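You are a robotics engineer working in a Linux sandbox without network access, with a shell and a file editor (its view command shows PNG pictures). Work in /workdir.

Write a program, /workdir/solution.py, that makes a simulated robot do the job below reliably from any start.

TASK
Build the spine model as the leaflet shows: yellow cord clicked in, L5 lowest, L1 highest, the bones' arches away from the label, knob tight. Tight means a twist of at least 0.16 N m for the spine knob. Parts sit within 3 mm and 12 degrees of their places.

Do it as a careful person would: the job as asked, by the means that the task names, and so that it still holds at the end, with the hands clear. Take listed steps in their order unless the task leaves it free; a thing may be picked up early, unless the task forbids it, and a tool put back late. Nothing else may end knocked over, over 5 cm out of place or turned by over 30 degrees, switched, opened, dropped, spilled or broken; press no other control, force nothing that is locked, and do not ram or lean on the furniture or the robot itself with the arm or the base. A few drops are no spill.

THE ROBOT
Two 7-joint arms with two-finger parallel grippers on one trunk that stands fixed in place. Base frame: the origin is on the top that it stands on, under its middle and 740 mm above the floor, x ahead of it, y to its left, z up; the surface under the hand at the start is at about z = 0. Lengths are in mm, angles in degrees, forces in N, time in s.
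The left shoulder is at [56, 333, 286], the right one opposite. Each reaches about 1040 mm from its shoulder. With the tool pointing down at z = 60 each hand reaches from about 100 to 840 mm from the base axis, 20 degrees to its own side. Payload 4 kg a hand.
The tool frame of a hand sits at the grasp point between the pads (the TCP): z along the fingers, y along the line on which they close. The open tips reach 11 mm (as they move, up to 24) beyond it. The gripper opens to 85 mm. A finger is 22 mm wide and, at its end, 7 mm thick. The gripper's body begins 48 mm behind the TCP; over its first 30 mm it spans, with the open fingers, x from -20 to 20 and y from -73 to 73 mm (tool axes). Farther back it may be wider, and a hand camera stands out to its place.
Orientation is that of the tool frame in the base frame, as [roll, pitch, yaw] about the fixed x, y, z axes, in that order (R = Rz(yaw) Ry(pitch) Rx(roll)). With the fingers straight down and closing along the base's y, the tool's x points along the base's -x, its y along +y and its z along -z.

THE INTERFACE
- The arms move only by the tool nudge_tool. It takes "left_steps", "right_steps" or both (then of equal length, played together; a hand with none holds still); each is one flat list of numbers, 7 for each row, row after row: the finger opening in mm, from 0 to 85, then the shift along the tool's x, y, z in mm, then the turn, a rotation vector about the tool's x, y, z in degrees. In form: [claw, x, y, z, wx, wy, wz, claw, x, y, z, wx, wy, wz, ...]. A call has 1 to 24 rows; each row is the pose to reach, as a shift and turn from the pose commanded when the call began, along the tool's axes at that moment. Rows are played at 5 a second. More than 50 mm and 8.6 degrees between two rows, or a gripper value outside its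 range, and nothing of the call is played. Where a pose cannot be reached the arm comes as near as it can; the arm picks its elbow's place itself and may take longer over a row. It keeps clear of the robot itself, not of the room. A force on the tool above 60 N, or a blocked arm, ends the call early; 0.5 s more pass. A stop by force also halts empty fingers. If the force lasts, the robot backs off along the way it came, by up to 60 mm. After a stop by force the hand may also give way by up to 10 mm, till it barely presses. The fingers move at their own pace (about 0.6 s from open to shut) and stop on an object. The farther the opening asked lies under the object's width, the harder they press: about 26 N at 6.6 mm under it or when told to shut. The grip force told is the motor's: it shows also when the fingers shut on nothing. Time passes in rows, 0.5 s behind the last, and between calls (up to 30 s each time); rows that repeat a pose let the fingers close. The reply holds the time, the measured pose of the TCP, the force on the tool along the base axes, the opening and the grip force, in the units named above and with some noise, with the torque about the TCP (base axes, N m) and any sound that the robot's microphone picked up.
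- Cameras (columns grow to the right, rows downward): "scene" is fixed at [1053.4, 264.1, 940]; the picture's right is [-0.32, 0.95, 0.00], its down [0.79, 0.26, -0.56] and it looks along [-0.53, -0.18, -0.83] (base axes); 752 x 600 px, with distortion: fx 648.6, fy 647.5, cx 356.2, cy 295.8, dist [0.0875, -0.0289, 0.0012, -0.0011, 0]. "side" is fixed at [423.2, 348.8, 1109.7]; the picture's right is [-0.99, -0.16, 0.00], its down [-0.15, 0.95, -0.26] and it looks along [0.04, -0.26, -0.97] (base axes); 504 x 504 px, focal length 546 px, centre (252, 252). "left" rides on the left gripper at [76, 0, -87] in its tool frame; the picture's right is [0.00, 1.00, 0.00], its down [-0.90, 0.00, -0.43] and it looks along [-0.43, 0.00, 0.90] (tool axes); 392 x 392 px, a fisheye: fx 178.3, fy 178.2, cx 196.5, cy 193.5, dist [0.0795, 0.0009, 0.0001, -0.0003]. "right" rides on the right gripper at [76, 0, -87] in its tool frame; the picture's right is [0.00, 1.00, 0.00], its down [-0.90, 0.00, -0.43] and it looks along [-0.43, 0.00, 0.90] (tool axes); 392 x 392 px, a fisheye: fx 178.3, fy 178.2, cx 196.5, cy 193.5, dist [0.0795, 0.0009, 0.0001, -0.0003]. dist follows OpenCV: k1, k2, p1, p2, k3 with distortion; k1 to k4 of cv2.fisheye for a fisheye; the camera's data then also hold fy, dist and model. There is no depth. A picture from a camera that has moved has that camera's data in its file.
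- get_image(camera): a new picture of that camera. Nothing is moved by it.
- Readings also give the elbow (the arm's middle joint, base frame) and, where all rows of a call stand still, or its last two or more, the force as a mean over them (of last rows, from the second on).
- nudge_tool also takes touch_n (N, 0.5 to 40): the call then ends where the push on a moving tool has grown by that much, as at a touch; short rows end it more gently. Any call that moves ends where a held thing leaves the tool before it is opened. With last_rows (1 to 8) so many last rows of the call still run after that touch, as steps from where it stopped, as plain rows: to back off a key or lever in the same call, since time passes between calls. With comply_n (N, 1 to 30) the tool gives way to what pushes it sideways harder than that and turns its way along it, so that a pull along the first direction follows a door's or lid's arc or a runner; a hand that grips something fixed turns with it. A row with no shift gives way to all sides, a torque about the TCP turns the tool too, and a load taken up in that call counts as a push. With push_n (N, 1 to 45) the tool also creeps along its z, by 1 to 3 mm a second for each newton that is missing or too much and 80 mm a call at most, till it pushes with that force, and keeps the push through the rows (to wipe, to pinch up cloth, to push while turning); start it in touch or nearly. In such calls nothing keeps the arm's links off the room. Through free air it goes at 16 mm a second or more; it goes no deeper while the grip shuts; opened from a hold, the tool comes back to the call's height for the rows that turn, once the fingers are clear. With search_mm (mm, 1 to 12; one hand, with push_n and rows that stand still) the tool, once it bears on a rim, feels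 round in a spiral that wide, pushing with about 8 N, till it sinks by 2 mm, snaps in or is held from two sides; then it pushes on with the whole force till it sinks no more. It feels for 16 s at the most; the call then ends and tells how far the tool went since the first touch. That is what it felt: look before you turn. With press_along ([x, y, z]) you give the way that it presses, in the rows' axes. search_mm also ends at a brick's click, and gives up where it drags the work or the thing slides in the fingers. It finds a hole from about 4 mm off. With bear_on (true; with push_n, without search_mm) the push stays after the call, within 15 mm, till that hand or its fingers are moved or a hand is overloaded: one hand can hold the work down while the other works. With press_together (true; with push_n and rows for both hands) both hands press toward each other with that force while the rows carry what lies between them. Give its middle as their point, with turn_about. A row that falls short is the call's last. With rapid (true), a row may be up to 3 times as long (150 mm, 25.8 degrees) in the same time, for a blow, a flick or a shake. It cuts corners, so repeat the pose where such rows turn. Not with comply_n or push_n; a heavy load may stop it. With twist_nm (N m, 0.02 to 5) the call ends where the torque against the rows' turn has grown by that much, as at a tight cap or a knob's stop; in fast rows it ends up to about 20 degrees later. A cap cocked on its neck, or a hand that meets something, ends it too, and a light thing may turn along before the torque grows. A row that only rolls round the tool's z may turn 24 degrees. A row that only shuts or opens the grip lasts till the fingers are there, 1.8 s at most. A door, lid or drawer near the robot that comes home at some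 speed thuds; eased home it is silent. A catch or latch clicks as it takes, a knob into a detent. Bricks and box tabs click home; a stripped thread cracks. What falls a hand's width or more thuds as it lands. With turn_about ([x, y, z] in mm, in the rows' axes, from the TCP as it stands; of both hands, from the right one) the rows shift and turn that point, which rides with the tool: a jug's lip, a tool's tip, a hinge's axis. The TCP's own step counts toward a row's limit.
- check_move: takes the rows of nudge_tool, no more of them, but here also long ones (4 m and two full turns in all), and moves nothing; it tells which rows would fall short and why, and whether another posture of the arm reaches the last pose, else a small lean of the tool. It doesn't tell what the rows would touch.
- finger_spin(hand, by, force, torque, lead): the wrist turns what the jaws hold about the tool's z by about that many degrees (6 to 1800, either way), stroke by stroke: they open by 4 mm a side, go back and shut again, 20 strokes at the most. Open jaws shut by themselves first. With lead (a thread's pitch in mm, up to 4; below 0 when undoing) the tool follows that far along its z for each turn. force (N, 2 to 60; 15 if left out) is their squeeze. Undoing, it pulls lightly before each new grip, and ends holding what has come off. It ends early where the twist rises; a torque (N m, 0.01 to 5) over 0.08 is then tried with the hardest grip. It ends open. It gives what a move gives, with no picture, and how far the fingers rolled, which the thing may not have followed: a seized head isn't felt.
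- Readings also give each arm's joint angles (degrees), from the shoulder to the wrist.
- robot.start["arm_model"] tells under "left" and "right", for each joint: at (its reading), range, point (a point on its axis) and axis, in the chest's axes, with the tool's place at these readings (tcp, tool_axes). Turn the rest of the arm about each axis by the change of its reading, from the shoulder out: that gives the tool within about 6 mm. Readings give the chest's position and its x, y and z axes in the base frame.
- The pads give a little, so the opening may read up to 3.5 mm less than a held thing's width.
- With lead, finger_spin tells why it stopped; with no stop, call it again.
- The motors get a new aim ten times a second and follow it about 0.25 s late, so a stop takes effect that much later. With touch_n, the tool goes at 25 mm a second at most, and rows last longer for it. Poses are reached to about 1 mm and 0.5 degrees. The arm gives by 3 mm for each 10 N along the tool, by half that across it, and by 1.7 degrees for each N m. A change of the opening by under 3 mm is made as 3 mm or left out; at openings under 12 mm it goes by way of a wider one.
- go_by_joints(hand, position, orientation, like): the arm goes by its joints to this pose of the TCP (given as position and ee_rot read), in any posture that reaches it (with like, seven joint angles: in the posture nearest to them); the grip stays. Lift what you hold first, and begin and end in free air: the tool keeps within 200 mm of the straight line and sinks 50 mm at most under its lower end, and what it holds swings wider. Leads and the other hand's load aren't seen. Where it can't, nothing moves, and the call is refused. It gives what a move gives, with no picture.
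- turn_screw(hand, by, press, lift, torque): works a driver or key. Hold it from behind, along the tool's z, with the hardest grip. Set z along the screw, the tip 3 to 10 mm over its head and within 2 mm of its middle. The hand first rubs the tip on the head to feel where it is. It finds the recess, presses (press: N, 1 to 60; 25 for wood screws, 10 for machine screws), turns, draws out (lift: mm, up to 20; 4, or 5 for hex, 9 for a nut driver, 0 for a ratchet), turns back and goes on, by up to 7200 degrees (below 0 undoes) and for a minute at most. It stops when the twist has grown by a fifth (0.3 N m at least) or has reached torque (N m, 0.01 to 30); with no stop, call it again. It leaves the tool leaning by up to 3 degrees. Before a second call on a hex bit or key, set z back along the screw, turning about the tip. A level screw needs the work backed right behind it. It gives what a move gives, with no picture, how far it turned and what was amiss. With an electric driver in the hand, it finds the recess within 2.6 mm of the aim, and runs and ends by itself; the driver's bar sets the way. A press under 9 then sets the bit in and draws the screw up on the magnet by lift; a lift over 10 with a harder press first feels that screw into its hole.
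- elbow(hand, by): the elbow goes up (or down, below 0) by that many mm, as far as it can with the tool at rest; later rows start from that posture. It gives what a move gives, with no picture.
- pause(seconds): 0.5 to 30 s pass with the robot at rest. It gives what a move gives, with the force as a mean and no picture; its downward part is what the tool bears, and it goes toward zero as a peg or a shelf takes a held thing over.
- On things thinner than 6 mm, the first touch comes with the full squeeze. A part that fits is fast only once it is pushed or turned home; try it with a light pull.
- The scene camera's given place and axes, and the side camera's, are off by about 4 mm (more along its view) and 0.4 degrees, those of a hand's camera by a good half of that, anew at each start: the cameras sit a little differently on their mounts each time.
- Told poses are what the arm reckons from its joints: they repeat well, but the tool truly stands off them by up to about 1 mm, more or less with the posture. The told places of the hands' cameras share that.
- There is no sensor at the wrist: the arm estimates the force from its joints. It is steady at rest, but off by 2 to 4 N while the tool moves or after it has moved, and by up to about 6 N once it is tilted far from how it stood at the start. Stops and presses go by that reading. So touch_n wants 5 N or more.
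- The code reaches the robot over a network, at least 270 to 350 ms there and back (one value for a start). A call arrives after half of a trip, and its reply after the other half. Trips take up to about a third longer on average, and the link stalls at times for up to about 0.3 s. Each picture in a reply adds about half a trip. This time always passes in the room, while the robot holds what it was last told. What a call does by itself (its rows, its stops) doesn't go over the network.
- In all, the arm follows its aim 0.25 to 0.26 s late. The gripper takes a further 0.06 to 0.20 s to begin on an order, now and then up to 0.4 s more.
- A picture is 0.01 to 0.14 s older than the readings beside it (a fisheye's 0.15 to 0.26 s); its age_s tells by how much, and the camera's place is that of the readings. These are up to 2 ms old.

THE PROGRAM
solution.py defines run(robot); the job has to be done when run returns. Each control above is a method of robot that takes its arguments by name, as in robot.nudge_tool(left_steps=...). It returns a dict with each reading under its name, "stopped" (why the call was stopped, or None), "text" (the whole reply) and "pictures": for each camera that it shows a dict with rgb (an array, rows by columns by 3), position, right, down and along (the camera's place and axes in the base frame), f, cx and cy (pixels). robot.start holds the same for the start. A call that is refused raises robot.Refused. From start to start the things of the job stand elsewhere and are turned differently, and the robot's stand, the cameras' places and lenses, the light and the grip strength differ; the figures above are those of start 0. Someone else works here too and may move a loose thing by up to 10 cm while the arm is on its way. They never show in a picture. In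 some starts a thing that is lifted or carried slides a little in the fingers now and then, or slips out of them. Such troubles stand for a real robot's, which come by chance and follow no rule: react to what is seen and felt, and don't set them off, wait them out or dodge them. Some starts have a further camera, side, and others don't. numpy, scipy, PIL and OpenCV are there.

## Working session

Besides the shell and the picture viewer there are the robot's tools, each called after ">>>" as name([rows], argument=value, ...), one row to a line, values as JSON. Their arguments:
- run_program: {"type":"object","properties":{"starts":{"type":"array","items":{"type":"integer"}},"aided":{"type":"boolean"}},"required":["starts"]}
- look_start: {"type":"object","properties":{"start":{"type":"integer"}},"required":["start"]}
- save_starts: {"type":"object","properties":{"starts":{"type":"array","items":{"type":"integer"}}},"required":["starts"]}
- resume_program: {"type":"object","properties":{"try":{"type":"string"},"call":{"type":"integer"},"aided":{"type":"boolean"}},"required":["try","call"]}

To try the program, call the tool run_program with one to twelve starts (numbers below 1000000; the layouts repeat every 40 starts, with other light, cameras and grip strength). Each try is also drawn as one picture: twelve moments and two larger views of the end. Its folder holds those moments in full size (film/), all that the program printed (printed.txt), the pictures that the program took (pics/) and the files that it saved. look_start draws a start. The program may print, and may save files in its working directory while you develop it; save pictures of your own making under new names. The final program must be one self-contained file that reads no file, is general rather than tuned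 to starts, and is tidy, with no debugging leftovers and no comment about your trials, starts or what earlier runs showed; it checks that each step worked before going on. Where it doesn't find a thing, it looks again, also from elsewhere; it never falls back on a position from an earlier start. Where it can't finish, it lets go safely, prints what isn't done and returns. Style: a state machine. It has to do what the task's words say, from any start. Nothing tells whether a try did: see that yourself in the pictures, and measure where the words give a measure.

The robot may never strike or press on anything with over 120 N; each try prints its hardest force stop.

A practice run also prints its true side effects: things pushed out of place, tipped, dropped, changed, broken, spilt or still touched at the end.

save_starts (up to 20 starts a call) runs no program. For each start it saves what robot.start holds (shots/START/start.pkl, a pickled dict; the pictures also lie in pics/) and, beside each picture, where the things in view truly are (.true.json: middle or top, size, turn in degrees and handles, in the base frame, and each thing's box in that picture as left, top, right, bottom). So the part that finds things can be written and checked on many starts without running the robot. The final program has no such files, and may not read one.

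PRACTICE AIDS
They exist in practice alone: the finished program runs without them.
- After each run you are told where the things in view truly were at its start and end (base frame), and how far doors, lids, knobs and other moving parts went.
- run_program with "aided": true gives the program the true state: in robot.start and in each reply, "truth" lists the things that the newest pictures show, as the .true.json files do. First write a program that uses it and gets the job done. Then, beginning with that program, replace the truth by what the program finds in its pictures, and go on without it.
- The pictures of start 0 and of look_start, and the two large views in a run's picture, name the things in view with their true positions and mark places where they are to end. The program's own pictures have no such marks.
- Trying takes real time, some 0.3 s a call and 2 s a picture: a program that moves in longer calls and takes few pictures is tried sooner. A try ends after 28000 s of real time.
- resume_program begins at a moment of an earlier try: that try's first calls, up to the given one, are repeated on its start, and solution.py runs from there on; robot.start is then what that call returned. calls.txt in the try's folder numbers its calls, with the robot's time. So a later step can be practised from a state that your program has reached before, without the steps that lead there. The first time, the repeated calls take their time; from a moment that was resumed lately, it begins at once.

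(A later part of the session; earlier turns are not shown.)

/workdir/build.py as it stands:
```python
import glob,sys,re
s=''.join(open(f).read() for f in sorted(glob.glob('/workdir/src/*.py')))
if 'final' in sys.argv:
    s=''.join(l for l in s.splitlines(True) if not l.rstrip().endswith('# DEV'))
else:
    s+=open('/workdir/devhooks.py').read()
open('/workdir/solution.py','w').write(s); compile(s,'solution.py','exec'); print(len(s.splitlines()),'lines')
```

>>> run_program(starts=[64,74,76,77,78,79,80,81])

```text
start 64: the program ran to its end; ended at 559 s after 220 calls; force stops 0; side effects: none; picture: runs/028_start64/film.png
truly, at the start (base frame, mm): spine stand middle [596.0, 10.0, 121.0], turned 84.0 degrees; sacrum middle [345.0, 264.0, 18.0], turned 159.0 degrees; spinal disc middle [473.0, -19.0, 5.0], turned 79.0 degrees; vertebra middle [748.0, 70.0, 15.0], turned -29.0 degrees; spinal disc middle [389.0, 73.0, 5.0], turned 93.0 degrees; vertebra middle [771.0, -79.0, 15.0], turned 158.0 degrees; spinal disc middle [177.0, 94.0, 5.0], turned 170.0 degrees; vertebra middle [573.0, 205.0, 15.0], turned 120.0 degrees; spinal disc middle [413.0, 178.0, 5.0], turned 172.0 degrees; vertebra middle [452.0, -133.0, 15.0], turned 71.0 degrees; spinal disc middle [203.0, -208.0, 5.0], turned -34.0 degrees; vertebra middle [898.0, 131.0, 15.0], turned 114.0 degrees; spinal disc middle [476.0, 63.0, 5.0], turned -169.0 degrees; yellow nerve cord middle [186.0, 22.0, 96.0], turned -100.0 degrees; spine knob middle [405.0, -11.0, 8.0], turned 80.0 degrees; leaflet middle [754.0, -281.0, 133.0], turned -175.0 degrees
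truly, at the end (base frame, mm): spine stand middle [596.0, 10.0, 121.0], turned 84.0 degrees; sacrum middle [585.0, 11.0, 38.0], turned 82.0 degrees; spinal disc middle [473.0, -19.0, 5.0], turned 79.0 degrees; vertebra middle [748.0, 70.0, 15.0], turned -29.0 degrees; spinal disc middle [389.0, 73.0, 5.0], turned 93.0 degrees; vertebra middle [771.0, -79.0, 15.0], turned 158.0 degrees; spinal disc middle [177.0, 94.0, 5.0], turned 170.0 degrees; vertebra middle [573.0, 205.0, 15.0], turned 120.0 degrees; spinal disc middle [413.0, 178.0, 5.0], turned 172.0 degrees; vertebra middle [452.0, -133.0, 15.0], turned 71.0 degrees; spinal disc middle [203.0, -208.0, 5.0], turned -34.0 degrees; vertebra middle [898.0, 131.0, 15.0], turned 114.0 degrees; spinal disc middle [476.0, 63.0, 5.0], turned -169.0 degrees; yellow nerve cord middle [468.0, 11.0, 4.0], turned -50.0 degrees; spine knob middle [405.0, -11.0, 8.0], turned 81.0 degrees; muscle stimulator middle [295.0, -790.0, 37.0], turned 0.0 degrees
Setback in carry: test release.
Setback in choose: the cord is out of reach.
Setback in choose: the cord is out of reach.
Setback in choose: the cord is out of reach.
Setback in choose: the cord is out of reach.
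Setback in choose: the cord is out of reach.
Setback in choose: the cord is out of reach.
Setback in choose: the cord is out of reach.
Setback in choose: the cord is out of reach.
Not done: cord, disc, L5, disc, L4, disc, L3, disc, L2, disc, L1, disc, knob.

start 74: the program ran to its end; ended at 394 s after 161 calls; force stops 0; side effects: none; picture: runs/028_start74/film.png
truly, at the start (base frame, mm): spine stand middle [445.0, 35.0, 121.0], turned 77.0 degrees; sacrum middle [364.0, -186.0, 18.0], turned 109.0 degrees; spinal disc middle [225.0, 2.0, 5.0], turned -40.0 degrees; vertebra middle [715.0, 269.0, 15.0], turned 18.0 degrees; spinal disc middle [253.0, 267.0, 5.0], turned -5.0 degrees; vertebra middle [620.0, 89.0, 15.0], turned -27.0 degrees; spinal disc middle [378.0, -86.0, 5.0], turned -122.0 degrees; vertebra middle [340.0, 172.0, 15.0], turned 4.0 degrees; spinal disc middle [273.0, -125.0, 5.0], turned 162.0 degrees; vertebra middle [484.0, 227.0, 15.0], turned -134.0 degrees; spinal disc middle [298.0, 69.0, 5.0], turned -94.0 degrees; vertebra middle [760.0, 55.0, 15.0], turned -22.0 degrees; spinal disc middle [217.0, 180.0, 5.0], turned 39.0 degrees; yellow nerve cord middle [143.0, -32.0, 96.0], turned -86.0 degrees; spine knob middle [126.0, 141.0, 8.0], turned 138.0 degrees; cord block middle [143.0, -32.0, 16.0], turned -176.0 degrees
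truly, at the end (base frame, mm): spine stand middle [445.0, 35.0, 121.0], turned 77.0 degrees; sacrum middle [434.0, 38.0, 38.0], turned 77.0 degrees; spinal disc middle [225.0, 2.0, 5.0], turned -40.0 degrees; vertebra middle [715.0, 269.0, 15.0], turned 18.0 degrees; spinal disc middle [253.0, 267.0, 5.0], turned -5.0 degrees; vertebra middle [620.0, 89.0, 15.0], turned -27.0 degrees; spinal disc middle [378.0, -86.0, 5.0], turned -122.0 degrees; vertebra middle [340.0, 172.0, 15.0], turned 4.0 degrees; spinal disc middle [273.0, -125.0, 5.0], turned 162.0 degrees; vertebra middle [484.0, 227.0, 15.0], turned -134.0 degrees; spinal disc middle [298.0, 69.0, 5.0], turned -94.0 degrees; vertebra middle [760.0, 55.0, 15.0], turned -22.0 degrees; spinal disc middle [217.0, 180.0, 5.0], turned 39.0 degrees; yellow nerve cord middle [418.0, 41.0, 134.0], turned -92.0 degrees; spine knob middle [126.0, 141.0, 8.0], turned 138.0 degrees; muscle stimulator middle [245.0, -790.0, 37.0], turned 0.0 degrees
Setback in approach: the sacrum is not where it was.
Setback in carry: test release.
Not done: disc, L5, disc, L4, disc, L3, disc, L2, disc, L1, disc, knob.

start 76: the program ran to its end; ended at 409 s after 189 calls; force stops 0; side effects: none; picture: runs/028_start76/film.png
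truly, at the start (base frame, mm): spine stand middle [436.0, 36.0, 121.0], turned -79.0 degrees; sacrum middle [308.0, 52.0, 18.0], turned 108.0 degrees; spinal disc middle [382.0, 228.0, 5.0], turned -3.0 degrees; vertebra middle [658.0, 240.0, 15.0], turned 14.0 degrees; spinal disc middle [308.0, 199.0, 5.0], turned -155.0 degrees; vertebra middle [714.0, 5.0, 15.0], turned -179.0 degrees; spinal disc middle [162.0, -138.0, 5.0], turned -119.0 degrees; vertebra middle [585.0, 88.0, 15.0], turned -81.0 degrees; spinal disc middle [510.0, 199.0, 5.0], turned -39.0 degrees; vertebra middle [584.0, -44.0, 15.0], turned -114.0 degrees; spinal disc middle [170.0, 177.0, 5.0], turned -2.0 degrees; vertebra middle [891.0, 117.0, 15.0], turned -29.0 degrees; spinal disc middle [291.0, -137.0, 5.0], turned 23.0 degrees; yellow nerve cord middle [148.0, -40.0, 96.0], turned -113.0 degrees; spine knob middle [220.0, 108.0, 8.0], turned -110.0 degrees; leaflet middle [613.0, -254.0, 133.0], turned -179.0 degrees
truly, at the end (base frame, mm): spine stand middle [436.0, 36.0, 121.0], turned -79.0 degrees; sacrum middle [446.0, 38.0, 38.0], turned -79.0 degrees; spinal disc middle [382.0, 228.0, 5.0], turned -3.0 degrees; vertebra middle [658.0, 240.0, 15.0], turned 14.0 degrees; spinal disc middle [308.0, 199.0, 5.0], turned -155.0 degrees; vertebra middle [714.0, 5.0, 15.0], turned -179.0 degrees; spinal disc middle [162.0, -138.0, 5.0], turned -119.0 degrees; vertebra middle [585.0, 88.0, 15.0], turned -81.0 degrees; spinal disc middle [510.0, 199.0, 5.0], turned -39.0 degrees; vertebra middle [585.0, -44.0, 15.0], turned -113.0 degrees; spinal disc middle [170.0, 177.0, 5.0], turned -2.0 degrees; vertebra middle [891.0, 117.0, 15.0], turned -29.0 degrees; spinal disc middle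 [291.0, -137.0, 5.0], turned 23.0 degrees; yellow nerve cord middle [463.0, 41.0, 134.0], turned -107.0 degrees; spine knob middle [220.0, 108.0, 8.0], turned -110.0 degrees; muscle stimulator middle [245.0, -790.0, 37.0], turned 0.0 degrees
Setback in carry: test release.
Not done: disc, L5, disc, L4, disc, L3, disc, L2, disc, L1, disc, knob.

start 77: the program ran to its end; ended at 807 s after 352 calls; force stops 0; side effects: none; picture: runs/028_start77/film.png
truly, at the start (base frame, mm): spine stand middle [418.0, 103.0, 121.0], turned 90.0 degrees; sacrum middle [293.0, -128.0, 18.0], turned 8.0 degrees; spinal disc middle [215.0, 46.0, 5.0], turned -98.0 degrees; vertebra middle [729.0, 110.0, 15.0], turned 134.0 degrees; spinal disc middle [291.0, 86.0, 5.0], turned -84.0 degrees; vertebra middle [695.0, -70.0, 15.0], turned -177.0 degrees; spinal disc middle [164.0, 224.0, 5.0], turned -15.0 degrees; vertebra middle [589.0, 58.0, 15.0], turned -94.0 degrees; spinal disc middle [478.0, -79.0, 5.0], turned 101.0 degrees; vertebra middle [564.0, -71.0, 15.0], turned -12.0 degrees; spinal disc middle [387.0, -104.0, 5.0], turned -169.0 degrees; vertebra middle [809.0, -64.0, 15.0], turned -118.0 degrees; spinal disc middle [343.0, -25.0, 5.0], turned -172.0 degrees; yellow nerve cord middle [194.0, -105.0, 96.0], turned -87.0 degrees; spine knob middle [160.0, 56.0, 8.0], turned 88.0 degrees; cord block middle [194.0, -105.0, 16.0], turned -177.0 degrees
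truly, at the end (base frame, mm): spine stand middle [418.0, 103.0, 121.0], turned 90.0 degrees; sacrum middle [407.0, 103.0, 38.0], turned 89.0 degrees; spinal disc middle [215.0, 46.0, 5.0], turned -98.0 degrees; vertebra middle [729.0, 110.0, 15.0], turned 134.0 degrees; spinal disc middle [291.0, 86.0, 5.0], turned -84.0 degrees; vertebra middle [695.0, -70.0, 15.0], turned -177.0 degrees; spinal disc middle [164.0, 224.0, 5.0], turned -15.0 degrees; vertebra middle [589.0, 58.0, 15.0], turned -94.0 degrees; spinal disc middle [478.0, -79.0, 5.0], turned 101.0 degrees; vertebra middle [564.0, -71.0, 15.0], turned -12.0 degrees; spinal disc middle [387.0, -104.0, 5.0], turned -169.0 degrees; vertebra middle [809.0, -64.0, 15.0], turned -118.0 degrees; spinal disc middle [254.0, -15.0, 5.0], turned -176.0 degrees; yellow nerve cord middle [393.0, 112.0, 135.0], turned -60.0 degrees; spine knob middle [160.0, 56.0, 8.0], turned 88.0 degrees; muscle stimulator middle [245.0, -790.0, 37.0], turned 0.0 degrees
The disc seems to have been moved.
Setback in carry: test release.
Setback in approach: the cord is not where it was.
Setback in approach: the cord is not where it was.
Setback in approach: the cord is not where it was.
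Setback in approach: the cord is not where it was.
Setback in approach: the cord is not where it was.
Setback in approach: the cord is not where it was.
Setback in approach: the cord is not where it was.
Setback in approach: the cord is not where it was.
Not done: cord, disc, L5, disc, L4, disc, L3, disc, L2, disc, L1, disc, knob.

start 78: the program ran to its end; ended at 290 s after 126 calls; force stops 0; side effects: none; picture: runs/028_start78/film.png
truly, at the start (base frame, mm): spine stand middle [462.0, 22.0, 121.0], turned -173.0 degrees; sacrum middle [379.0, 227.0, 18.0], turned 72.0 degrees; spinal disc middle [470.0, -135.0, 5.0], turned 88.0 degrees; vertebra middle [641.0, 76.0, 15.0], turned -138.0 degrees; spinal disc middle [626.0, 226.0, 5.0], turned -40.0 degrees; vertebra middle [769.0, -105.0, 15.0], turned -163.0 degrees; spinal disc middle [420.0, -207.0, 5.0], turned -16.0 degrees; vertebra middle [499.0, 197.0, 15.0], turned -59.0 degrees; spinal disc middle [111.0, -79.0, 5.0], turned 24.0 degrees; vertebra middle [651.0, -52.0, 15.0], turned 170.0 degrees; spinal disc middle [339.0, -100.0, 5.0], turned -139.0 degrees; vertebra middle [921.0, 5.0, 15.0], turned -165.0 degrees; spinal disc middle [286.0, -19.0, 5.0], turned 18.0 degrees; yellow nerve cord middle [188.0, 11.0, 96.0], turned -118.0 degrees; spine knob middle [311.0, 74.0, 8.0], turned -134.0 degrees; leaflet middle [755.0, -273.0, 133.0], turned 179.0 degrees
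truly, at the end (base frame, mm): spine stand middle [462.0, 22.0, 121.0], turned -173.0 degrees; sacrum middle [463.0, 11.0, 38.0], turned -175.0 degrees; spinal disc middle [470.0, -135.0, 5.0], turned 88.0 degrees; vertebra middle [641.0, 76.0, 15.0], turned -138.0 degrees; spinal disc middle [626.0, 226.0, 5.0], turned -40.0 degrees; vertebra middle [769.0, -105.0, 15.0], turned -163.0 degrees; spinal disc middle [420.0, -207.0, 5.0], turned -16.0 degrees; vertebra middle [499.0, 197.0, 15.0], turned -59.0 degrees; spinal disc middle [111.0, -79.0, 5.0], turned 24.0 degrees; vertebra middle [651.0, -52.0, 15.0], turned 170.0 degrees; spinal disc middle [339.0, -100.0, 5.0], turned -139.0 degrees; vertebra middle [921.0, 5.0, 15.0], turned -165.0 degrees; spinal disc middle [286.0, -19.0, 5.0], turned 17.0 degrees; yellow nerve cord middle [464.0, -6.0, 134.0], turned -100.0 degrees; spine knob middle [311.0, 74.0, 8.0], turned -134.0 degrees; muscle stimulator middle [295.0, -790.0, 37.0], turned 0.0 degrees
Setback in carry: test release.
Not done: disc, L5, disc, L4, disc, L3, disc, L2, disc, L1, disc, knob.

start 79: the program ran to its end; ended at 346 s after 151 calls; force stops 0; side effects: none; picture: runs/028_start79/film.png
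truly, at the start (base frame, mm): spine stand middle [418.0, 26.0, 121.0], turned -177.0 degrees; sacrum middle [298.0, 69.0, 18.0], turned -72.0 degrees; spinal disc middle [204.0, -6.0, 5.0], turned 146.0 degrees; vertebra middle [715.0, 154.0, 15.0], turned -3.0 degrees; spinal disc middle [502.0, 172.0, 5.0], turned 25.0 degrees; vertebra middle [802.0, -98.0, 15.0], turned -58.0 degrees; spinal disc middle [40.0, 190.0, 5.0], turned 148.0 degrees; vertebra middle [612.0, -24.0, 15.0], turned 19.0 degrees; spinal disc middle [399.0, -190.0, 5.0], turned 14.0 degrees; vertebra middle [498.0, -134.0, 15.0], turned 90.0 degrees; spinal disc middle [208.0, -215.0, 5.0], turned 85.0 degrees; vertebra middle [833.0, 53.0, 15.0], turned -99.0 degrees; spinal disc middle [415.0, 211.0, 5.0], turned -12.0 degrees; yellow nerve cord middle [217.0, -125.0, 96.0], turned -77.0 degrees; spine knob middle [302.0, 218.0, 8.0], turned 119.0 degrees; cord block middle [217.0, -125.0, 16.0], turned -167.0 degrees
truly, at the end (base frame, mm): spine stand middle [418.0, 26.0, 121.0], turned -177.0 degrees; sacrum middle [420.0, 15.0, 38.0], turned -174.0 degrees; spinal disc middle [204.0, -6.0, 5.0], turned 146.0 degrees; vertebra middle [715.0, 154.0, 15.0], turned -3.0 degrees; spinal disc middle [502.0, 172.0, 5.0], turned 25.0 degrees; vertebra middle [802.0, -98.0, 15.0], turned -58.0 degrees; spinal disc middle [40.0, 190.0, 5.0], turned 148.0 degrees; vertebra middle [612.0, -24.0, 15.0], turned 19.0 degrees; spinal disc middle [399.0, -190.0, 5.0], turned 14.0 degrees; vertebra middle [498.0, -134.0, 15.0], turned 90.0 degrees; spinal disc middle [208.0, -215.0, 5.0], turned 85.0 degrees; vertebra middle [833.0, 53.0, 15.0], turned -99.0 degrees; spinal disc middle [415.0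, 211.0, 5.0], turned -12.0 degrees; yellow nerve cord middle [421.0, -2.0, 134.0], turned 90.0 degrees; spine knob middle [302.0, 218.0, 8.0], turned 119.0 degrees; muscle stimulator middle [245.0, -790.0, 37.0], turned 0.0 degrees
Setback in carry: test release.
Not done: disc, L5, disc, L4, disc, L3, disc, L2, disc, L1, disc, knob.

start 80: the program ran to its end; ended at 366 s after 159 calls; force stops 0; side effects: none; picture: runs/028_start80/film.png
truly, at the start (base frame, mm): spine stand middle [375.0, 121.0, 121.0], turned -82.0 degrees; sacrum middle [240.0, 53.0, 18.0], turned -172.0 degrees; spinal disc middle [69.0, 83.0, 5.0], turned -74.0 degrees; vertebra middle [744.0, 7.0, 15.0], turned -169.0 degrees; spinal disc middle [98.0, -134.0, 5.0], turned -164.0 degrees; vertebra middle [582.0, -87.0, 15.0], turned 155.0 degrees; spinal disc middle [153.0, 187.0, 5.0], turned 62.0 degrees; vertebra middle [584.0, 65.0, 15.0], turned 180.0 degrees; spinal disc middle [445.0, -80.0, 5.0], turned 148.0 degrees; vertebra middle [633.0, 202.0, 15.0], turned -12.0 degrees; spinal disc middle [347.0, -183.0, 5.0], turned -108.0 degrees; vertebra middle [871.0, -19.0, 15.0], turned -45.0 degrees; spinal disc middle [341.0, 9.0, 5.0], turned -4.0 degrees; yellow nerve cord middle [209.0, -122.0, 96.0], turned -87.0 degrees; spine knob middle [277.0, -28.0, 8.0], turned 160.0 degrees; leaflet middle [657.0, -276.0, 133.0], turned 176.0 degrees
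truly, at the end (base frame, mm): spine stand middle [375.0, 121.0, 121.0], turned -82.0 degrees; sacrum middle [386.0, 122.0, 38.0], turned -81.0 degrees; spinal disc middle [69.0, 83.0, 5.0], turned -74.0 degrees; vertebra middle [744.0, 7.0, 15.0], turned -169.0 degrees; spinal disc middle [98.0, -134.0, 5.0], turned -164.0 degrees; vertebra middle [582.0, -87.0, 15.0], turned 155.0 degrees; spinal disc middle [153.0, 187.0, 5.0], turned 62.0 degrees; vertebra middle [584.0, 65.0, 15.0], turned 180.0 degrees; spinal disc middle [445.0, -80.0, 5.0], turned 148.0 degrees; vertebra middle [633.0, 202.0, 15.0], turned -12.0 degrees; spinal disc middle [347.0, -183.0, 5.0], turned -108.0 degrees; vertebra middle [871.0, -19.0, 15.0], turned -45.0 degrees; spinal disc middle [341.0, 9.0, 5.0], turned -4.0 degrees; yellow nerve cord middle [402.0, 125.0, 134.0], turned 149.0 degrees; spine knob middle [277.0, -28.0, 8.0], turned 160.0 degrees; muscle stimulator middle [245.0, -790.0, 37.0], turned 0.0 degrees
Setback in carry: test release.
Not done: disc, L5, disc, L4, disc, L3, disc, L2, disc, L1, disc, knob.

start 81: the program ran to its end; ended at 276 s after 117 calls; force stops 0; side effects: none; picture: runs/028_start81/film.png
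truly, at the start (base frame, mm): spine stand middle [445.0, 24.0, 121.0], turned -83.0 degrees; sacrum middle [322.0, -177.0, 18.0], turned -12.0 degrees; spinal disc middle [179.0, -136.0, 5.0], turned 109.0 degrees; vertebra middle [704.0, 75.0, 15.0], turned 48.0 degrees; spinal disc middle [172.0, 80.0, 5.0], turned 55.0 degrees; vertebra middle [695.0, -65.0, 15.0], turned -6.0 degrees; spinal disc middle [161.0, 318.0, 5.0], turned -6.0 degrees; vertebra middle [598.0, 200.0, 15.0], turned -5.0 degrees; spinal disc middle [327.0, -82.0, 5.0], turned 53.0 degrees; vertebra middle [585.0, -81.0, 15.0], turned 178.0 degrees; spinal disc middle [460.0, -102.0, 5.0], turned -18.0 degrees; vertebra middle [837.0, -45.0, 15.0], turned -64.0 degrees; spinal disc middle [412.0, 159.0, 5.0], turned 73.0 degrees; yellow nerve cord middle [137.0, -36.0, 96.0], turned -110.0 degrees; spine knob middle [321.0, 117.0, 8.0], turned -40.0 degrees; leaflet middle [647.0, -286.0, 133.0], turned 176.0 degrees
truly, at the end (base frame, mm): spine stand middle [445.0, 24.0, 121.0], turned -83.0 degrees; sacrum middle [456.0, 25.0, 38.0], turned -84.0 degrees; spinal disc middle [179.0, -136.0, 5.0], turned 109.0 degrees; vertebra middle [704.0, 75.0, 15.0], turned 48.0 degrees; spinal disc middle [172.0, 80.0, 5.0], turned 55.0 degrees; vertebra middle [695.0, -65.0, 15.0], turned -6.0 degrees; spinal disc middle [161.0, 318.0, 5.0], turned -6.0 degrees; vertebra middle [598.0, 200.0, 15.0], turned -5.0 degrees; spinal disc middle [326.0, -83.0, 5.0], turned 53.0 degrees; vertebra middle [585.0, -81.0, 15.0], turned 178.0 degrees; spinal disc middle [460.0, -102.0, 5.0], turned -18.0 degrees; vertebra middle [837.0, -45.0, 15.0], turned -64.0 degrees; spinal disc middle [412.0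, 159.0, 5.0], turned 73.0 degrees; yellow nerve cord middle [473.0, 27.0, 134.0], turned -79.0 degrees; spine knob middle [321.0, 117.0, 8.0], turned -40.0 degrees; muscle stimulator middle [245.0, -790.0, 37.0], turned 0.0 degrees
Setback in carry: test release.
Not done: disc, L5, disc, L4, disc, L3, disc, L2, disc, L1, disc, knob.
```

```bash
cd /workdir; python build.py; wc -l solution.py src/*
```

```text
1837 lines
  1837 solution.py
   267 src/10_motion.py
    77 src/20_picture.py
   107 src/30_fit.py
   200 src/40_shapes.py
    42 src/45_measures.py
   294 src/50_find.py
   333 src/60_plan.py
   457 src/70_job.py
  3614 total
```

```bash
cd /workdir; cat src/70_job.py
```

```text
SURVEY_POSES = [Pose([290, 170, 330], 180), Pose([240, -120, 330], 180), Pose([500, 40, 330], 180),
                Pose([650, 100, 305], 165, -25), Pose([420, -50, 330], 90)]
FURTHER_POSES = [Pose([330, -60, 330], 0), Pose([400, 230, 330], 0), Pose([430, 220, 330], 270),
                 Pose([660, 250, 320], 180, -30), Pose([560, -30, 330], 140, -20)]
OFFSETS = [(0, 0), (0, 0), (0, 1), (0, -1), (1.8, 0), (-1.8, 0), (0, 2), (0, -2), (2, 1.3), (-2, -1.3), (2, -1.3), (-2, 1.3)]
WIGGLES = [(0, 0, 0), (0, 0, 4), (0, 0, -4), (0, 0.8, 0), (0, -0.8, 0), (1.2, 0, 0), (-1.2, 0, 0)]
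LOWEST_HAND = 198.0
TWIST = 0.25
PATIENCE = 8


class State(Enum):
    UNFOLD = auto()
    SURVEY = auto()
    CHOOSE = auto()
    CALIBRATE = auto()
    APPROACH = auto()
    PICK = auto()
    CARRY = auto()
    SET_DOWN = auto()
    THREAD = auto()
    PLUG_IN = auto()
    PUT_ON_KNOB = auto()
    TIGHTEN = auto()
    CHECK = auto()
    RECOVER = auto()
    GIVE_UP = auto()
    FINISH = auto()
    END = auto()


class Job:
    """The state machine. Each state is the method of its name, which returns the next state."""

    def __init__(self, robot):
        self.robot = robot
        self.arms = [Arm(robot, "left"), Arm(robot, "right")]
        self.layout = Layout()
        self.plan = self.hold = self.failed = None
        self.setbacks = self.choices = 0
        self.reviewed = self.tight = self.wrong_end = False

    def run(self):
        state = State.UNFOLD
        while state is not State.END:
            try:
                state = getattr(self, state.name.lower())()
            except (Setback, self.robot.Refused, ValueError, IndexError) as setback:
                print(f"Setback in {state.name.lower()}: {setback}.")
                self.setbacks, self.failed = self.setbacks + 1, state
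                if state in (State.GIVE_UP, State.FINISH):
                    state = State.FINISH if state is State.GIVE_UP else State.END
                else:
                    state = State.RECOVER if self.setbacks <= PATIENCE else State.GIVE_UP

    # States

    def unfold(self):
        """Brings both arms into their working posture, the right one out of the way."""
        left, right = self.arms
        for arm in self.arms:
            arm.move(line(arm.pose, arm.pose.level(HIGH_Z)))
        right.unfold(right.parking)
        right.parked = True
        left.unfold(SURVEY_POSES[0].level(HIGH_Z))
        return State.SURVEY

    def survey(self):
        """Looks over the whole table, and from further places while something is missing."""
        layout, arm = self.layout, self.use(self.arms[0])
        wanted, stand = STEPS[len(layout.built):], None
        pictures = [] if layout.trouble is None else self.look_around(layout.trouble, 75)
        for count, pose in enumerate(SURVEY_POSES + FURTHER_POSES, 1):
            arm.travel(arm.wound(pose), opening=85)
            pictures.append(arm.look())
            if count >= len(SURVEY_POSES) + min(len(layout.ghosts) // 2 * 3, len(FURTHER_POSES)):
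                stand = stand or find_stand(pictures, layout.stand)
                layout.loose = find_parts(pictures, wanted, stand, layout.ghosts, layout.trouble) if stand else []
                if stand and len(layout.loose) == len(wanted):
                    break
        if stand is None:
            raise Setback("the stand and its label are not to be seen")
        score, leaflet = find_leaflet(pictures)
        layout.stand, layout.leaflet = stand, leaflet if score > 0.55 else layout.leaflet
        for thing in layout.loose:
            if thing.shape is CORD and thing.place.p[2] == CORD_IN_BLOCK:
                layout.block = Place(at(thing.place.p, 0))
        layout.bare = ndimage.binary_erosion(table_chart(pictures, "wood") > 0.6, iterations=14)
        note('survey', len(pictures), layout.stand.p, layout.stand.yaw, 'leaflet', score, leaflet.p, leaflet.yaw, [(t.shape.name, t.centre()[:3 if t.place.p[2] else 2], *([t.place.yaw, t.place.lean] if t.fallen else [])) for t in layout.loose])  # DEV
        return State.CHOOSE

    def choose(self):
        """Takes the leaflet's next part, and finds an arm, a grip and a way for it."""
        layout = self.layout
        if len(layout.built) == len(STEPS):
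            return State.FINISH
        shape = STEPS[len(layout.built)]
        things = [thing for thing in layout.loose if thing.shape is shape]
        self.choices += 1
        if self.choices > 2 * PATIENCE:
            raise Setback(f"no headway with the {shape.name}")
        self.arm.rise()
        for plan in options(layout, self.arms, things):
            way_in = plan.way_in(layout)
            if way_in and self.use(plan.arm).can(way_in):
                for plan.way_out in plan.ways_out(layout, self.arms, plan.grasp.moved(LIFT * UP)):
                    if plan.arm.can(way_in + plan.way_out):
                        self.plan = plan
                        note('plan', shape.name, plan.arm.name, 'fetch' * plan.fetch, plan.grip.point, plan.grip.yaw, plan.grip.tilt, plan.grasp.p, plan.arm.roll(plan.grasp), plan.way_out[-1].p, plan.arm.roll(plan.way_out[-1]), sum(q.p[2] > 290 for q in plan.way_out), len(plan.way_out))  # DEV
                        return State.APPROACH if plan.arm.calibrated else State.CALIBRATE
            note('  rejected', shape.name, plan.arm.name, plan.fetch, plan.grip.yaw, plan.grip.tilt, bool(way_in), plan.arm.roll(plan.grasp))  # DEV
        raise Setback(f"the {shape.name} is {'out of reach' if things else 'not to be seen'}")

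    def calibrate(self):
        """Finds how the camera sits on the hand, from pictures of the same things from several sides."""
        layout, arm, pictures = self.layout, self.arm, []
        poses = next((poses for poses in close_views(layout, arm) if arm.can(arm.route(arm.pose, poses[0]) + poses)), [])
        if poses:
            arm.travel(arm.above(poses[0]), opening=85)
            pictures.append(arm.look())
            if not self.undisturbed(pictures[0], poses[0].p):
                return State.SURVEY
            for pose in poses + [arm.above(poses[-1])]:
                arm.move(line(arm.pose, pose))
                pictures.append(arm.look())
        else:
            pictures += self.look_around(self.plan.thing.centre(), 0)
        pictures += self.look_around(layout.stand.p, 0)
        stand = Thing(STAND, layout.stand)
        arm.mount = find_mount(pictures, [stand] + [t for t in layout.loose if t.shape is not CORD and not t.raised], arm.mount)
        arm.calibrated, layout.stand = True, stand.place
        return State.CHOOSE

    def approach(self):
        """Goes to the part, looking on the way whether all is still where it was."""
        plan, arm, thing = self.plan, self.arm, self.plan.thing
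        hover = plan.grasp.back(HOVER)
        arm.travel(arm.above(hover), opening=85)
        if not self.undisturbed(arm.look(), thing.centre()):
            return State.SURVEY
        arm.move(line(arm.pose, hover))
        arm.mend_drift(0.8)
        picture = arm.look()
        fit = measure(picture, thing)
        if fit is None:
            self.layout.ghosts.append(thing.centre())
            raise Setback(f"the {thing.shape.name} is not where it was")
        if thing.shape in VERTEBRAE and not thing.raised:
            levels = [shape for shape in VERTEBRAE if shape not in self.layout.built]
            if min(levels, key=lambda shape: colour_misfit(picture, shape, fit.place)) is not thing.shape:
                raise Setback(f"this is not the {thing.shape.name}")
        shift, period = apart(fit.place.p, thing.place.p), 360 if thing.fallen else thing.shape.period
        turned = wrap(fit.place.yaw - thing.place.yaw, period) if period else 0.0
        note('near', thing.shape.name, fit.place.p - thing.place.p, turned, fit.share)  # DEV
        thing.place = Place(fit.place.p, R=turn("z", turned) @ thing.place.R)
        clear = hand_gap(plan.grasp, plan.grip.opening, self.layout.obstacles(thing)) > -2
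        return State.PICK if clear and shift < 8 and abs(turned) < 10 and abs(plan.grasp.yaw - hover.yaw) < 20 else State.CHOOSE

    def pick(self):
        """Closes on the part and lifts it."""
        plan, arm, thing = self.plan, self.arm, self.plan.thing
        grasp = plan.grasp
        above = grasp.back(HOVER - 2)
        self.layout.failed_grasps.append(grasp)
        way = line(arm.pose, above, 5) + [above] + line(above, grasp.moved(-RAISED_SLACK * thing.raised * UP), 5)
        if not arm.follow(way, opening=plan.grip.opening, touch_n=9):
            if (grasp.p - arm.measured()[0]) @ grasp.R[:, 2] > 3:
                raise Setback(f"the hand met something at the {thing.shape.name}")
            arm.go(arm.pose.back(1.0))
        width = arm.grip(0)
        note('grip', thing.shape.name, width, arm.measured()[0] - grasp.p)  # DEV
        if not plan.grip.holds(width):
            raise Setback(f"the grip on the {thing.shape.name} is {width:.1f} mm wide")
        self.layout.failed_grasps.pop()
        self.hold = thing.place.within(*arm.measured())
        self.hold.p[1] = thing.place.within(grasp.p, grasp.R).p[1]
        self.bring(line(arm.pose, grasp.moved(LIFT * UP), 15))
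        return State.CARRY

    def carry(self):
        plan = self.plan
        self.bring(line(self.arm.pose, plan.way_out[1]) + plan.way_out[2:])
        if plan.fetch:
            return State.SET_DOWN
        return {CORD: State.PLUG_IN, KNOB: State.PUT_ON_KNOB}.get(plan.thing.shape, State.THREAD)

    def set_down(self):
        """Puts the held part on the table."""
        plan, arm = self.plan, self.arm
        arm.go(arm.pose.moved((0.5 - LIFT) * UP), step=5, touch_n=8)
        self.check_grip()
        place = self.held()
        if place.p[2] > 14 + plan.thing.place.p[2] and self.setbacks <= PATIENCE:
            self.layout.bare &= np.linalg.norm(TABLE - at(place.p, 0), axis=2) > 100
            raise Setback(f"something is in the way of setting the {plan.thing.shape.name} down")
        self.let_go(plan.grip.opening)
        plan.thing.place = plan.thing.laid(place(plan.thing.middle), place.yaw + 180 * self.wrong_end)
        self.wrong_end = False
        arm.move(line(arm.pose, arm.pose.back(HOVER)))
        note('down', place.p, place.yaw)  # DEV
        return State.CHOOSE

    def thread(self):
        """Brings the part's hole over the stud and lowers it, trying a little aside where it lands on the stud."""
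        for x, y in OFFSETS:
            target = self.touch_stud(self.layout.stand.R @ [x, y, 0])
            foot = self.held().p[2]
            if foot > STAND.stud_top - 7:
                self.hold.p[2] += foot - STAND.stud_top
            elif self.slide_on(target):
                self.let_go(self.plan.grip.width + 10)
                return State.CHECK
            self.raise_to(OVER_STUD)
        raise Setback(f"the {self.plan.thing.shape.name} does not go onto the rod")

    def plug_in(self):
        """Pushes the cord into the sacrum's socket until it snaps in."""
        layout, arm, pushes = self.layout, self.arm, 0
        for attempt, (x, y) in enumerate(OFFSETS):
            beside = layout.stand(SACRUM.socket + [18, 6, 0])
            self.bring(line(arm.pose, arm.pose.moved(at(beside - self.held().p, 0)), 20))
            sacrum = Fit(self.sight(), SACRUM, layout.on_stand(STAND.height), ON_TABLE * [[0.2], [0.2], [0.5]])
            target = Place(sacrum.place(SACRUM.socket + [x, y, 0]), self.held().yaw)
            note('socket', target.p - layout.stand(SACRUM.socket), sacrum.share, wrap(sacrum.place.yaw - layout.stand.yaw))  # DEV
            self.bring(line(arm.pose, self.aim(target, SOCKET_TOP + 10), 15))
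            arm.mend_drift(0.8)
            foot = self.lower(target, CORD_SEAT - 2, step=2, touch=8)
            note('cord', (x, y), self.held().p - at(target.p, 0), arm.read('force'))  # DEV
            if foot < SOCKET_TOP - 5 + min(attempt, 4):
                pushes += 1
                arm.go(arm.pose.moved(-14 * UP), step=1, touch_n=24)
                note('push', self.held().p - at(target.p, 0), arm.read('force'))  # DEV
                if "snap" in arm.reply["text"]:
                    note('pushed', arm.pose.p, arm.measured()[0], arm.read('force'))  # DEV
                    self.let_go(30)
                    note('unloaded', arm.pose.p, arm.measured()[0], arm.read('force'))  # DEV
                    return State.CHECK
            self.raise_to(SOCKET_TOP + 16)
            if pushes == 2 and self.plan.thing.fallen:
                self.wrong_end = True
                break
        raise Setback("the cord does not snap in")

    def put_on_knob(self):
        """Learns the stud's height with the knob's flat underside, then lets the knob sink onto the stud."""
        arm = self.arm
        for side in (1, -1, 1):
            self.touch_stud(4.5 * side * arm.R[:, 1])
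            self.hold.p[2] += self.held().p[2] - STAND.stud_top
            self.raise_to(OVER_STUD)
            self.touch_stud(np.zeros(3))
            if self.held().p[2] > STAND.stud_top - 3.5:
                arm.follow([arm.pose] * 2, search_mm=4, push_n=8)
                arm.adopt()
                self.check_grip()
                note('search', self.held().p - self.layout.stand.p, arm.read('force'))  # DEV
            aside = at(self.held().p - self.layout.stand.p, 0)
            if np.linalg.norm(aside) > 3:
                self.bring(line(arm.pose, arm.pose.moved(aside * (1.5 / np.linalg.norm(aside) - 1)), 2))
            if abs(self.held().p[2] - KNOB_START) < 2.2:
                self.let_go(self.plan.grip.opening)
                return State.TIGHTEN
            self.raise_to(OVER_STUD + 5)
        raise Setback("the knob does not go onto the stud")

    def tighten(self):
        """Spins the knob down the stud until the twist is reached twice running."""
        arm, grip, rises = self.arm, self.plan.grip, 0
        facing = arm.pose.yaw - grip.yaw - self.layout.stand.yaw
        pose = arm.wound(grip.pose(self.layout.on_stand(KNOB_START, turned=facing)))
        if np.linalg.norm(pose.p - arm.pose.p) > 15:
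            arm.travel(pose.back(20), opening=grip.opening)
        arm.go(pose, step=4, touch_n=8)
        for _ in range(8):
            stop = arm.spin(40 if rises else 1800, lead=1, torque=TWIST, force=15)["stopped"] or ""
            note('spin', arm.reply.get('fingers rolled'), stop, arm.measured()[0], arm.read('ft_torque'))  # DEV
            if "nothing" in stop:
                break
            rises = rises + 1 if "twist" in stop else 0
            if rises == 2:
                self.tight = True
                return State.CHECK
        raise Setback("the knob does not get tight")

    def check(self):
        """Looks whether the part has come to rest in its place."""
        layout, arm, thing = self.layout, self.arm, self.plan.thing
        arm.rise()
        for turned in (0, 70, 70):
            yaw = arm.pose.yaw + arm.sign * turned * (1 if arm.roll(arm.pose) < 150 else -1)
            arm.travel(arm.above(Pose(layout.stand.p - 50 * heading(yaw), yaw)), opening=85)
            if is_seated(arm.look(), thing.shape, layout.next_place()):
                if thing.shape is KNOB and not self.tight:
                    return State.TIGHTEN
                layout.loose.remove(thing)
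                layout.built.append(thing.shape)
                self.setbacks, self.choices, self.reviewed = 0, 0, False
                layout.ghosts, layout.trouble = [], None
                return State.CHOOSE
        raise Setback(f"the {thing.shape.name} is not in its place")

    def recover(self):
        """Gets the hand free, setting down what it still holds, and starts over with a fresh look."""
        if self.failed not in (State.UNFOLD, State.SURVEY, State.CHOOSE, State.CALIBRATE, State.RECOVER):
            self.layout.trouble = at(self.arm.pose.p, 0)
        if self.find_room():
            return State.CARRY
        return State.CHECK if self.failed in (State.THREAD, State.PUT_ON_KNOB, State.TIGHTEN) else State.SURVEY

    def give_up(self):
        if self.find_room():
            self.carry()
            self.set_down()
        return State.FINISH

    def finish(self):
        left = ", ".join(shape.name for shape in STEPS[len(self.layout.built):])
        print(f"Not done: {left}." if left else "The spine model is built.")
        if self.hold is not None:
            self.arm.go(self.arm.pose.moved(-self.held().p[2] * UP), step=5, touch_n=8)
            self.let_go(self.plan.grip.opening)
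        self.arm.rise()
        self.arm.park()
        return State.END

    # Moving and holding

    def use(self, arm):
        """Gives the table to this arm."""
        for other in self.arms:
            if other is not arm:
                other.park()
        self.arm = arm
        return arm

    def held(self):
        return self.hold.carried(*self.arm.measured())

    def aim(self, target, z):
        """The tool pose that has the held part upright over the target, with its foot at z."""
        pose = pose_like(np.zeros(3), target.R @ self.hold.R.T, self.arm.pose.yaw)
        return pose.moved(at(target.p, z) - pose.R @ self.hold.p)

    def bring(self, path):
        arrived = self.arm.follow(path)
        self.check_grip()
        if not arrived:
            raise Setback(f"the {self.plan.thing.shape.name} did not get where it was sent")

    def lower(self, target, z, step, touch):
        """Lowers the held part until its foot is at z or it touches. Returns the foot's height."""
        foot = self.held().p[2]
        self.arm.follow(line(self.arm.pose, self.aim(target, foot), step)
                        + line(self.aim(target, foot), self.aim(target, z), step), touch_n=touch)
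        self.check_grip()
        return self.held().p[2]

    def raise_to(self, z):
        self.bring(line(self.arm.pose, self.arm.pose.moved((z - self.held().p[2]) * UP), 8))

    def touch_stud(self, aside):
        """Lowers the held part onto the stud, or that far aside of it. Returns the place aimed at."""
        self.sight()
        arm, stand, period, yaw = self.arm, self.layout.stand, self.plan.thing.shape.period, self.held().yaw
        target = Place(stand.p + aside, yaw - (wrap(yaw - stand.yaw, period) if period else 0.0))
        self.bring(line(arm.pose, self.aim(target, OVER_STUD - 5), 15))
        arm.mend_drift(0.8)
        self.lower(target, STAND.stud_top - (14 if self.plan.thing.shape is KNOB else 10), step=2, touch=7)
        note('stud', self.plan.thing.shape.name, aside[:2], stand.R.T @ (self.held().p - stand.p), arm.read('force'))  # DEV
        return target

    def slide_on(self, target):
        """Takes a part that is on the stud down the rod as far as the hand can go, with a wiggle where it catches."""
        depth = max(self.layout.seat() + 0.5, LOWEST_HAND - self.arm.measured()[0][2] + self.held().p[2])
        for x, y, turned in WIGGLES:
            foot = self.lower(Place(target([x, y, 0]), target.yaw + turned), depth, step=4, touch=10)
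            note('rod', (x, y, turned), target.R.T @ (self.held().p - target.p), depth, self.arm.read('force'))  # DEV
            if foot < max(depth + 2, STAND.shoulder - 8):
                return True
            self.raise_to(foot + 4)
        return False

    def check_grip(self):
        if not self.plan.grip.holds(self.arm.width()) or "left the tool" in self.arm.reply["text"]:
            note('SLIP', self.plan.thing.shape.name, self.held().p, self.arm.width())  # DEV
            self.hold = None
            raise Setback(f"the {self.plan.thing.shape.name} has slipped from the fingers")

    def let_go(self, opening):
        self.arm.grip(opening)
        self.hold = None

    def find_room(self):
        """Raises the hand. Where it holds a part, plans a way to a free spot for it and returns True."""
        arm, plan = self.arm, self.plan
        if self.hold is None:
            if arm.opening == 0 and arm.width() > 1:
                arm.grip(min(arm.width() + 10, 85))
            arm.rise()
            return False
        arm.rise()
        self.check_grip()
        plan.fetch = True
        for plan.way_out in plan.ways_out(self.layout, self.arms, arm.pose):
            if arm.can(plan.way_out):
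                return True
        plan.way_out = [arm.pose] + arm.route(arm.pose, plan.grasp.moved(LIFT * UP))
        return True

    # Looking

    def look_around(self, spot, distance):
        """Pictures of a spot from up to three sides, taken from travel height."""
        arm, pictures = self.arm, []
        for roll in (40, 160, 280):
            yaw = bearing(spot - arm.shoulder) + arm.sign * roll
            pose = arm.above(Pose(spot - distance * heading(yaw), yaw))
            way = arm.route(arm.pose, pose)
            if path_gap(arm, way[len(way) // 2:], 85, self.layout.obstacles()) > 0 and arm.can(way):
                arm.travel(pose, opening=85)
                pictures.append(arm.look())
        return pictures

    def sight(self):
        """Measures the stand, and how the part lies in the fingers, in one picture."""
        arm, layout, shape = self.arm, self.layout, self.plan.thing.shape
        picture = arm.look()
        if not self.plan.thing.fallen:
            stand, confirmed = measure_stand(picture, layout.stand)
            if stand is None:
                raise Setback("the stand is not where it was")
            if confirmed or apart(stand.p, layout.stand.p) > 1.5:
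                layout.stand = stand
        p, R = arm.measured()
        self.hold = measure_hold(picture, shape, self.held(), p, R)
        return picture

    def undisturbed(self, picture, spot):
        """Whether the tall things, and all things near the spot, are still where they were seen."""
        layout = self.layout
        for thing in [] if self.reviewed else layout.loose + [Thing(STAND, layout.stand)]:
            centre, tall = thing.centre(), layout.obstacles(thing)
            if apart(centre, spot) < (330 if thing.shape in (STAND, CORD) else 200) and shows(picture, thing.shape, centre):
                hidden = point_gap(np.linspace(centre, picture.position, 30), tall[tall[:, 2] > 60]) < 12
                if (thing.shape is STAND or not hidden) and measure(picture, thing) is None:
                    print(f"The {thing.shape.name} seems to have been moved.")
                    note('MOVED', thing.shape.name, centre)  # DEV
                    self.reviewed = True
                    return False
        return True


def run(robot):
    Job(robot).run()
```

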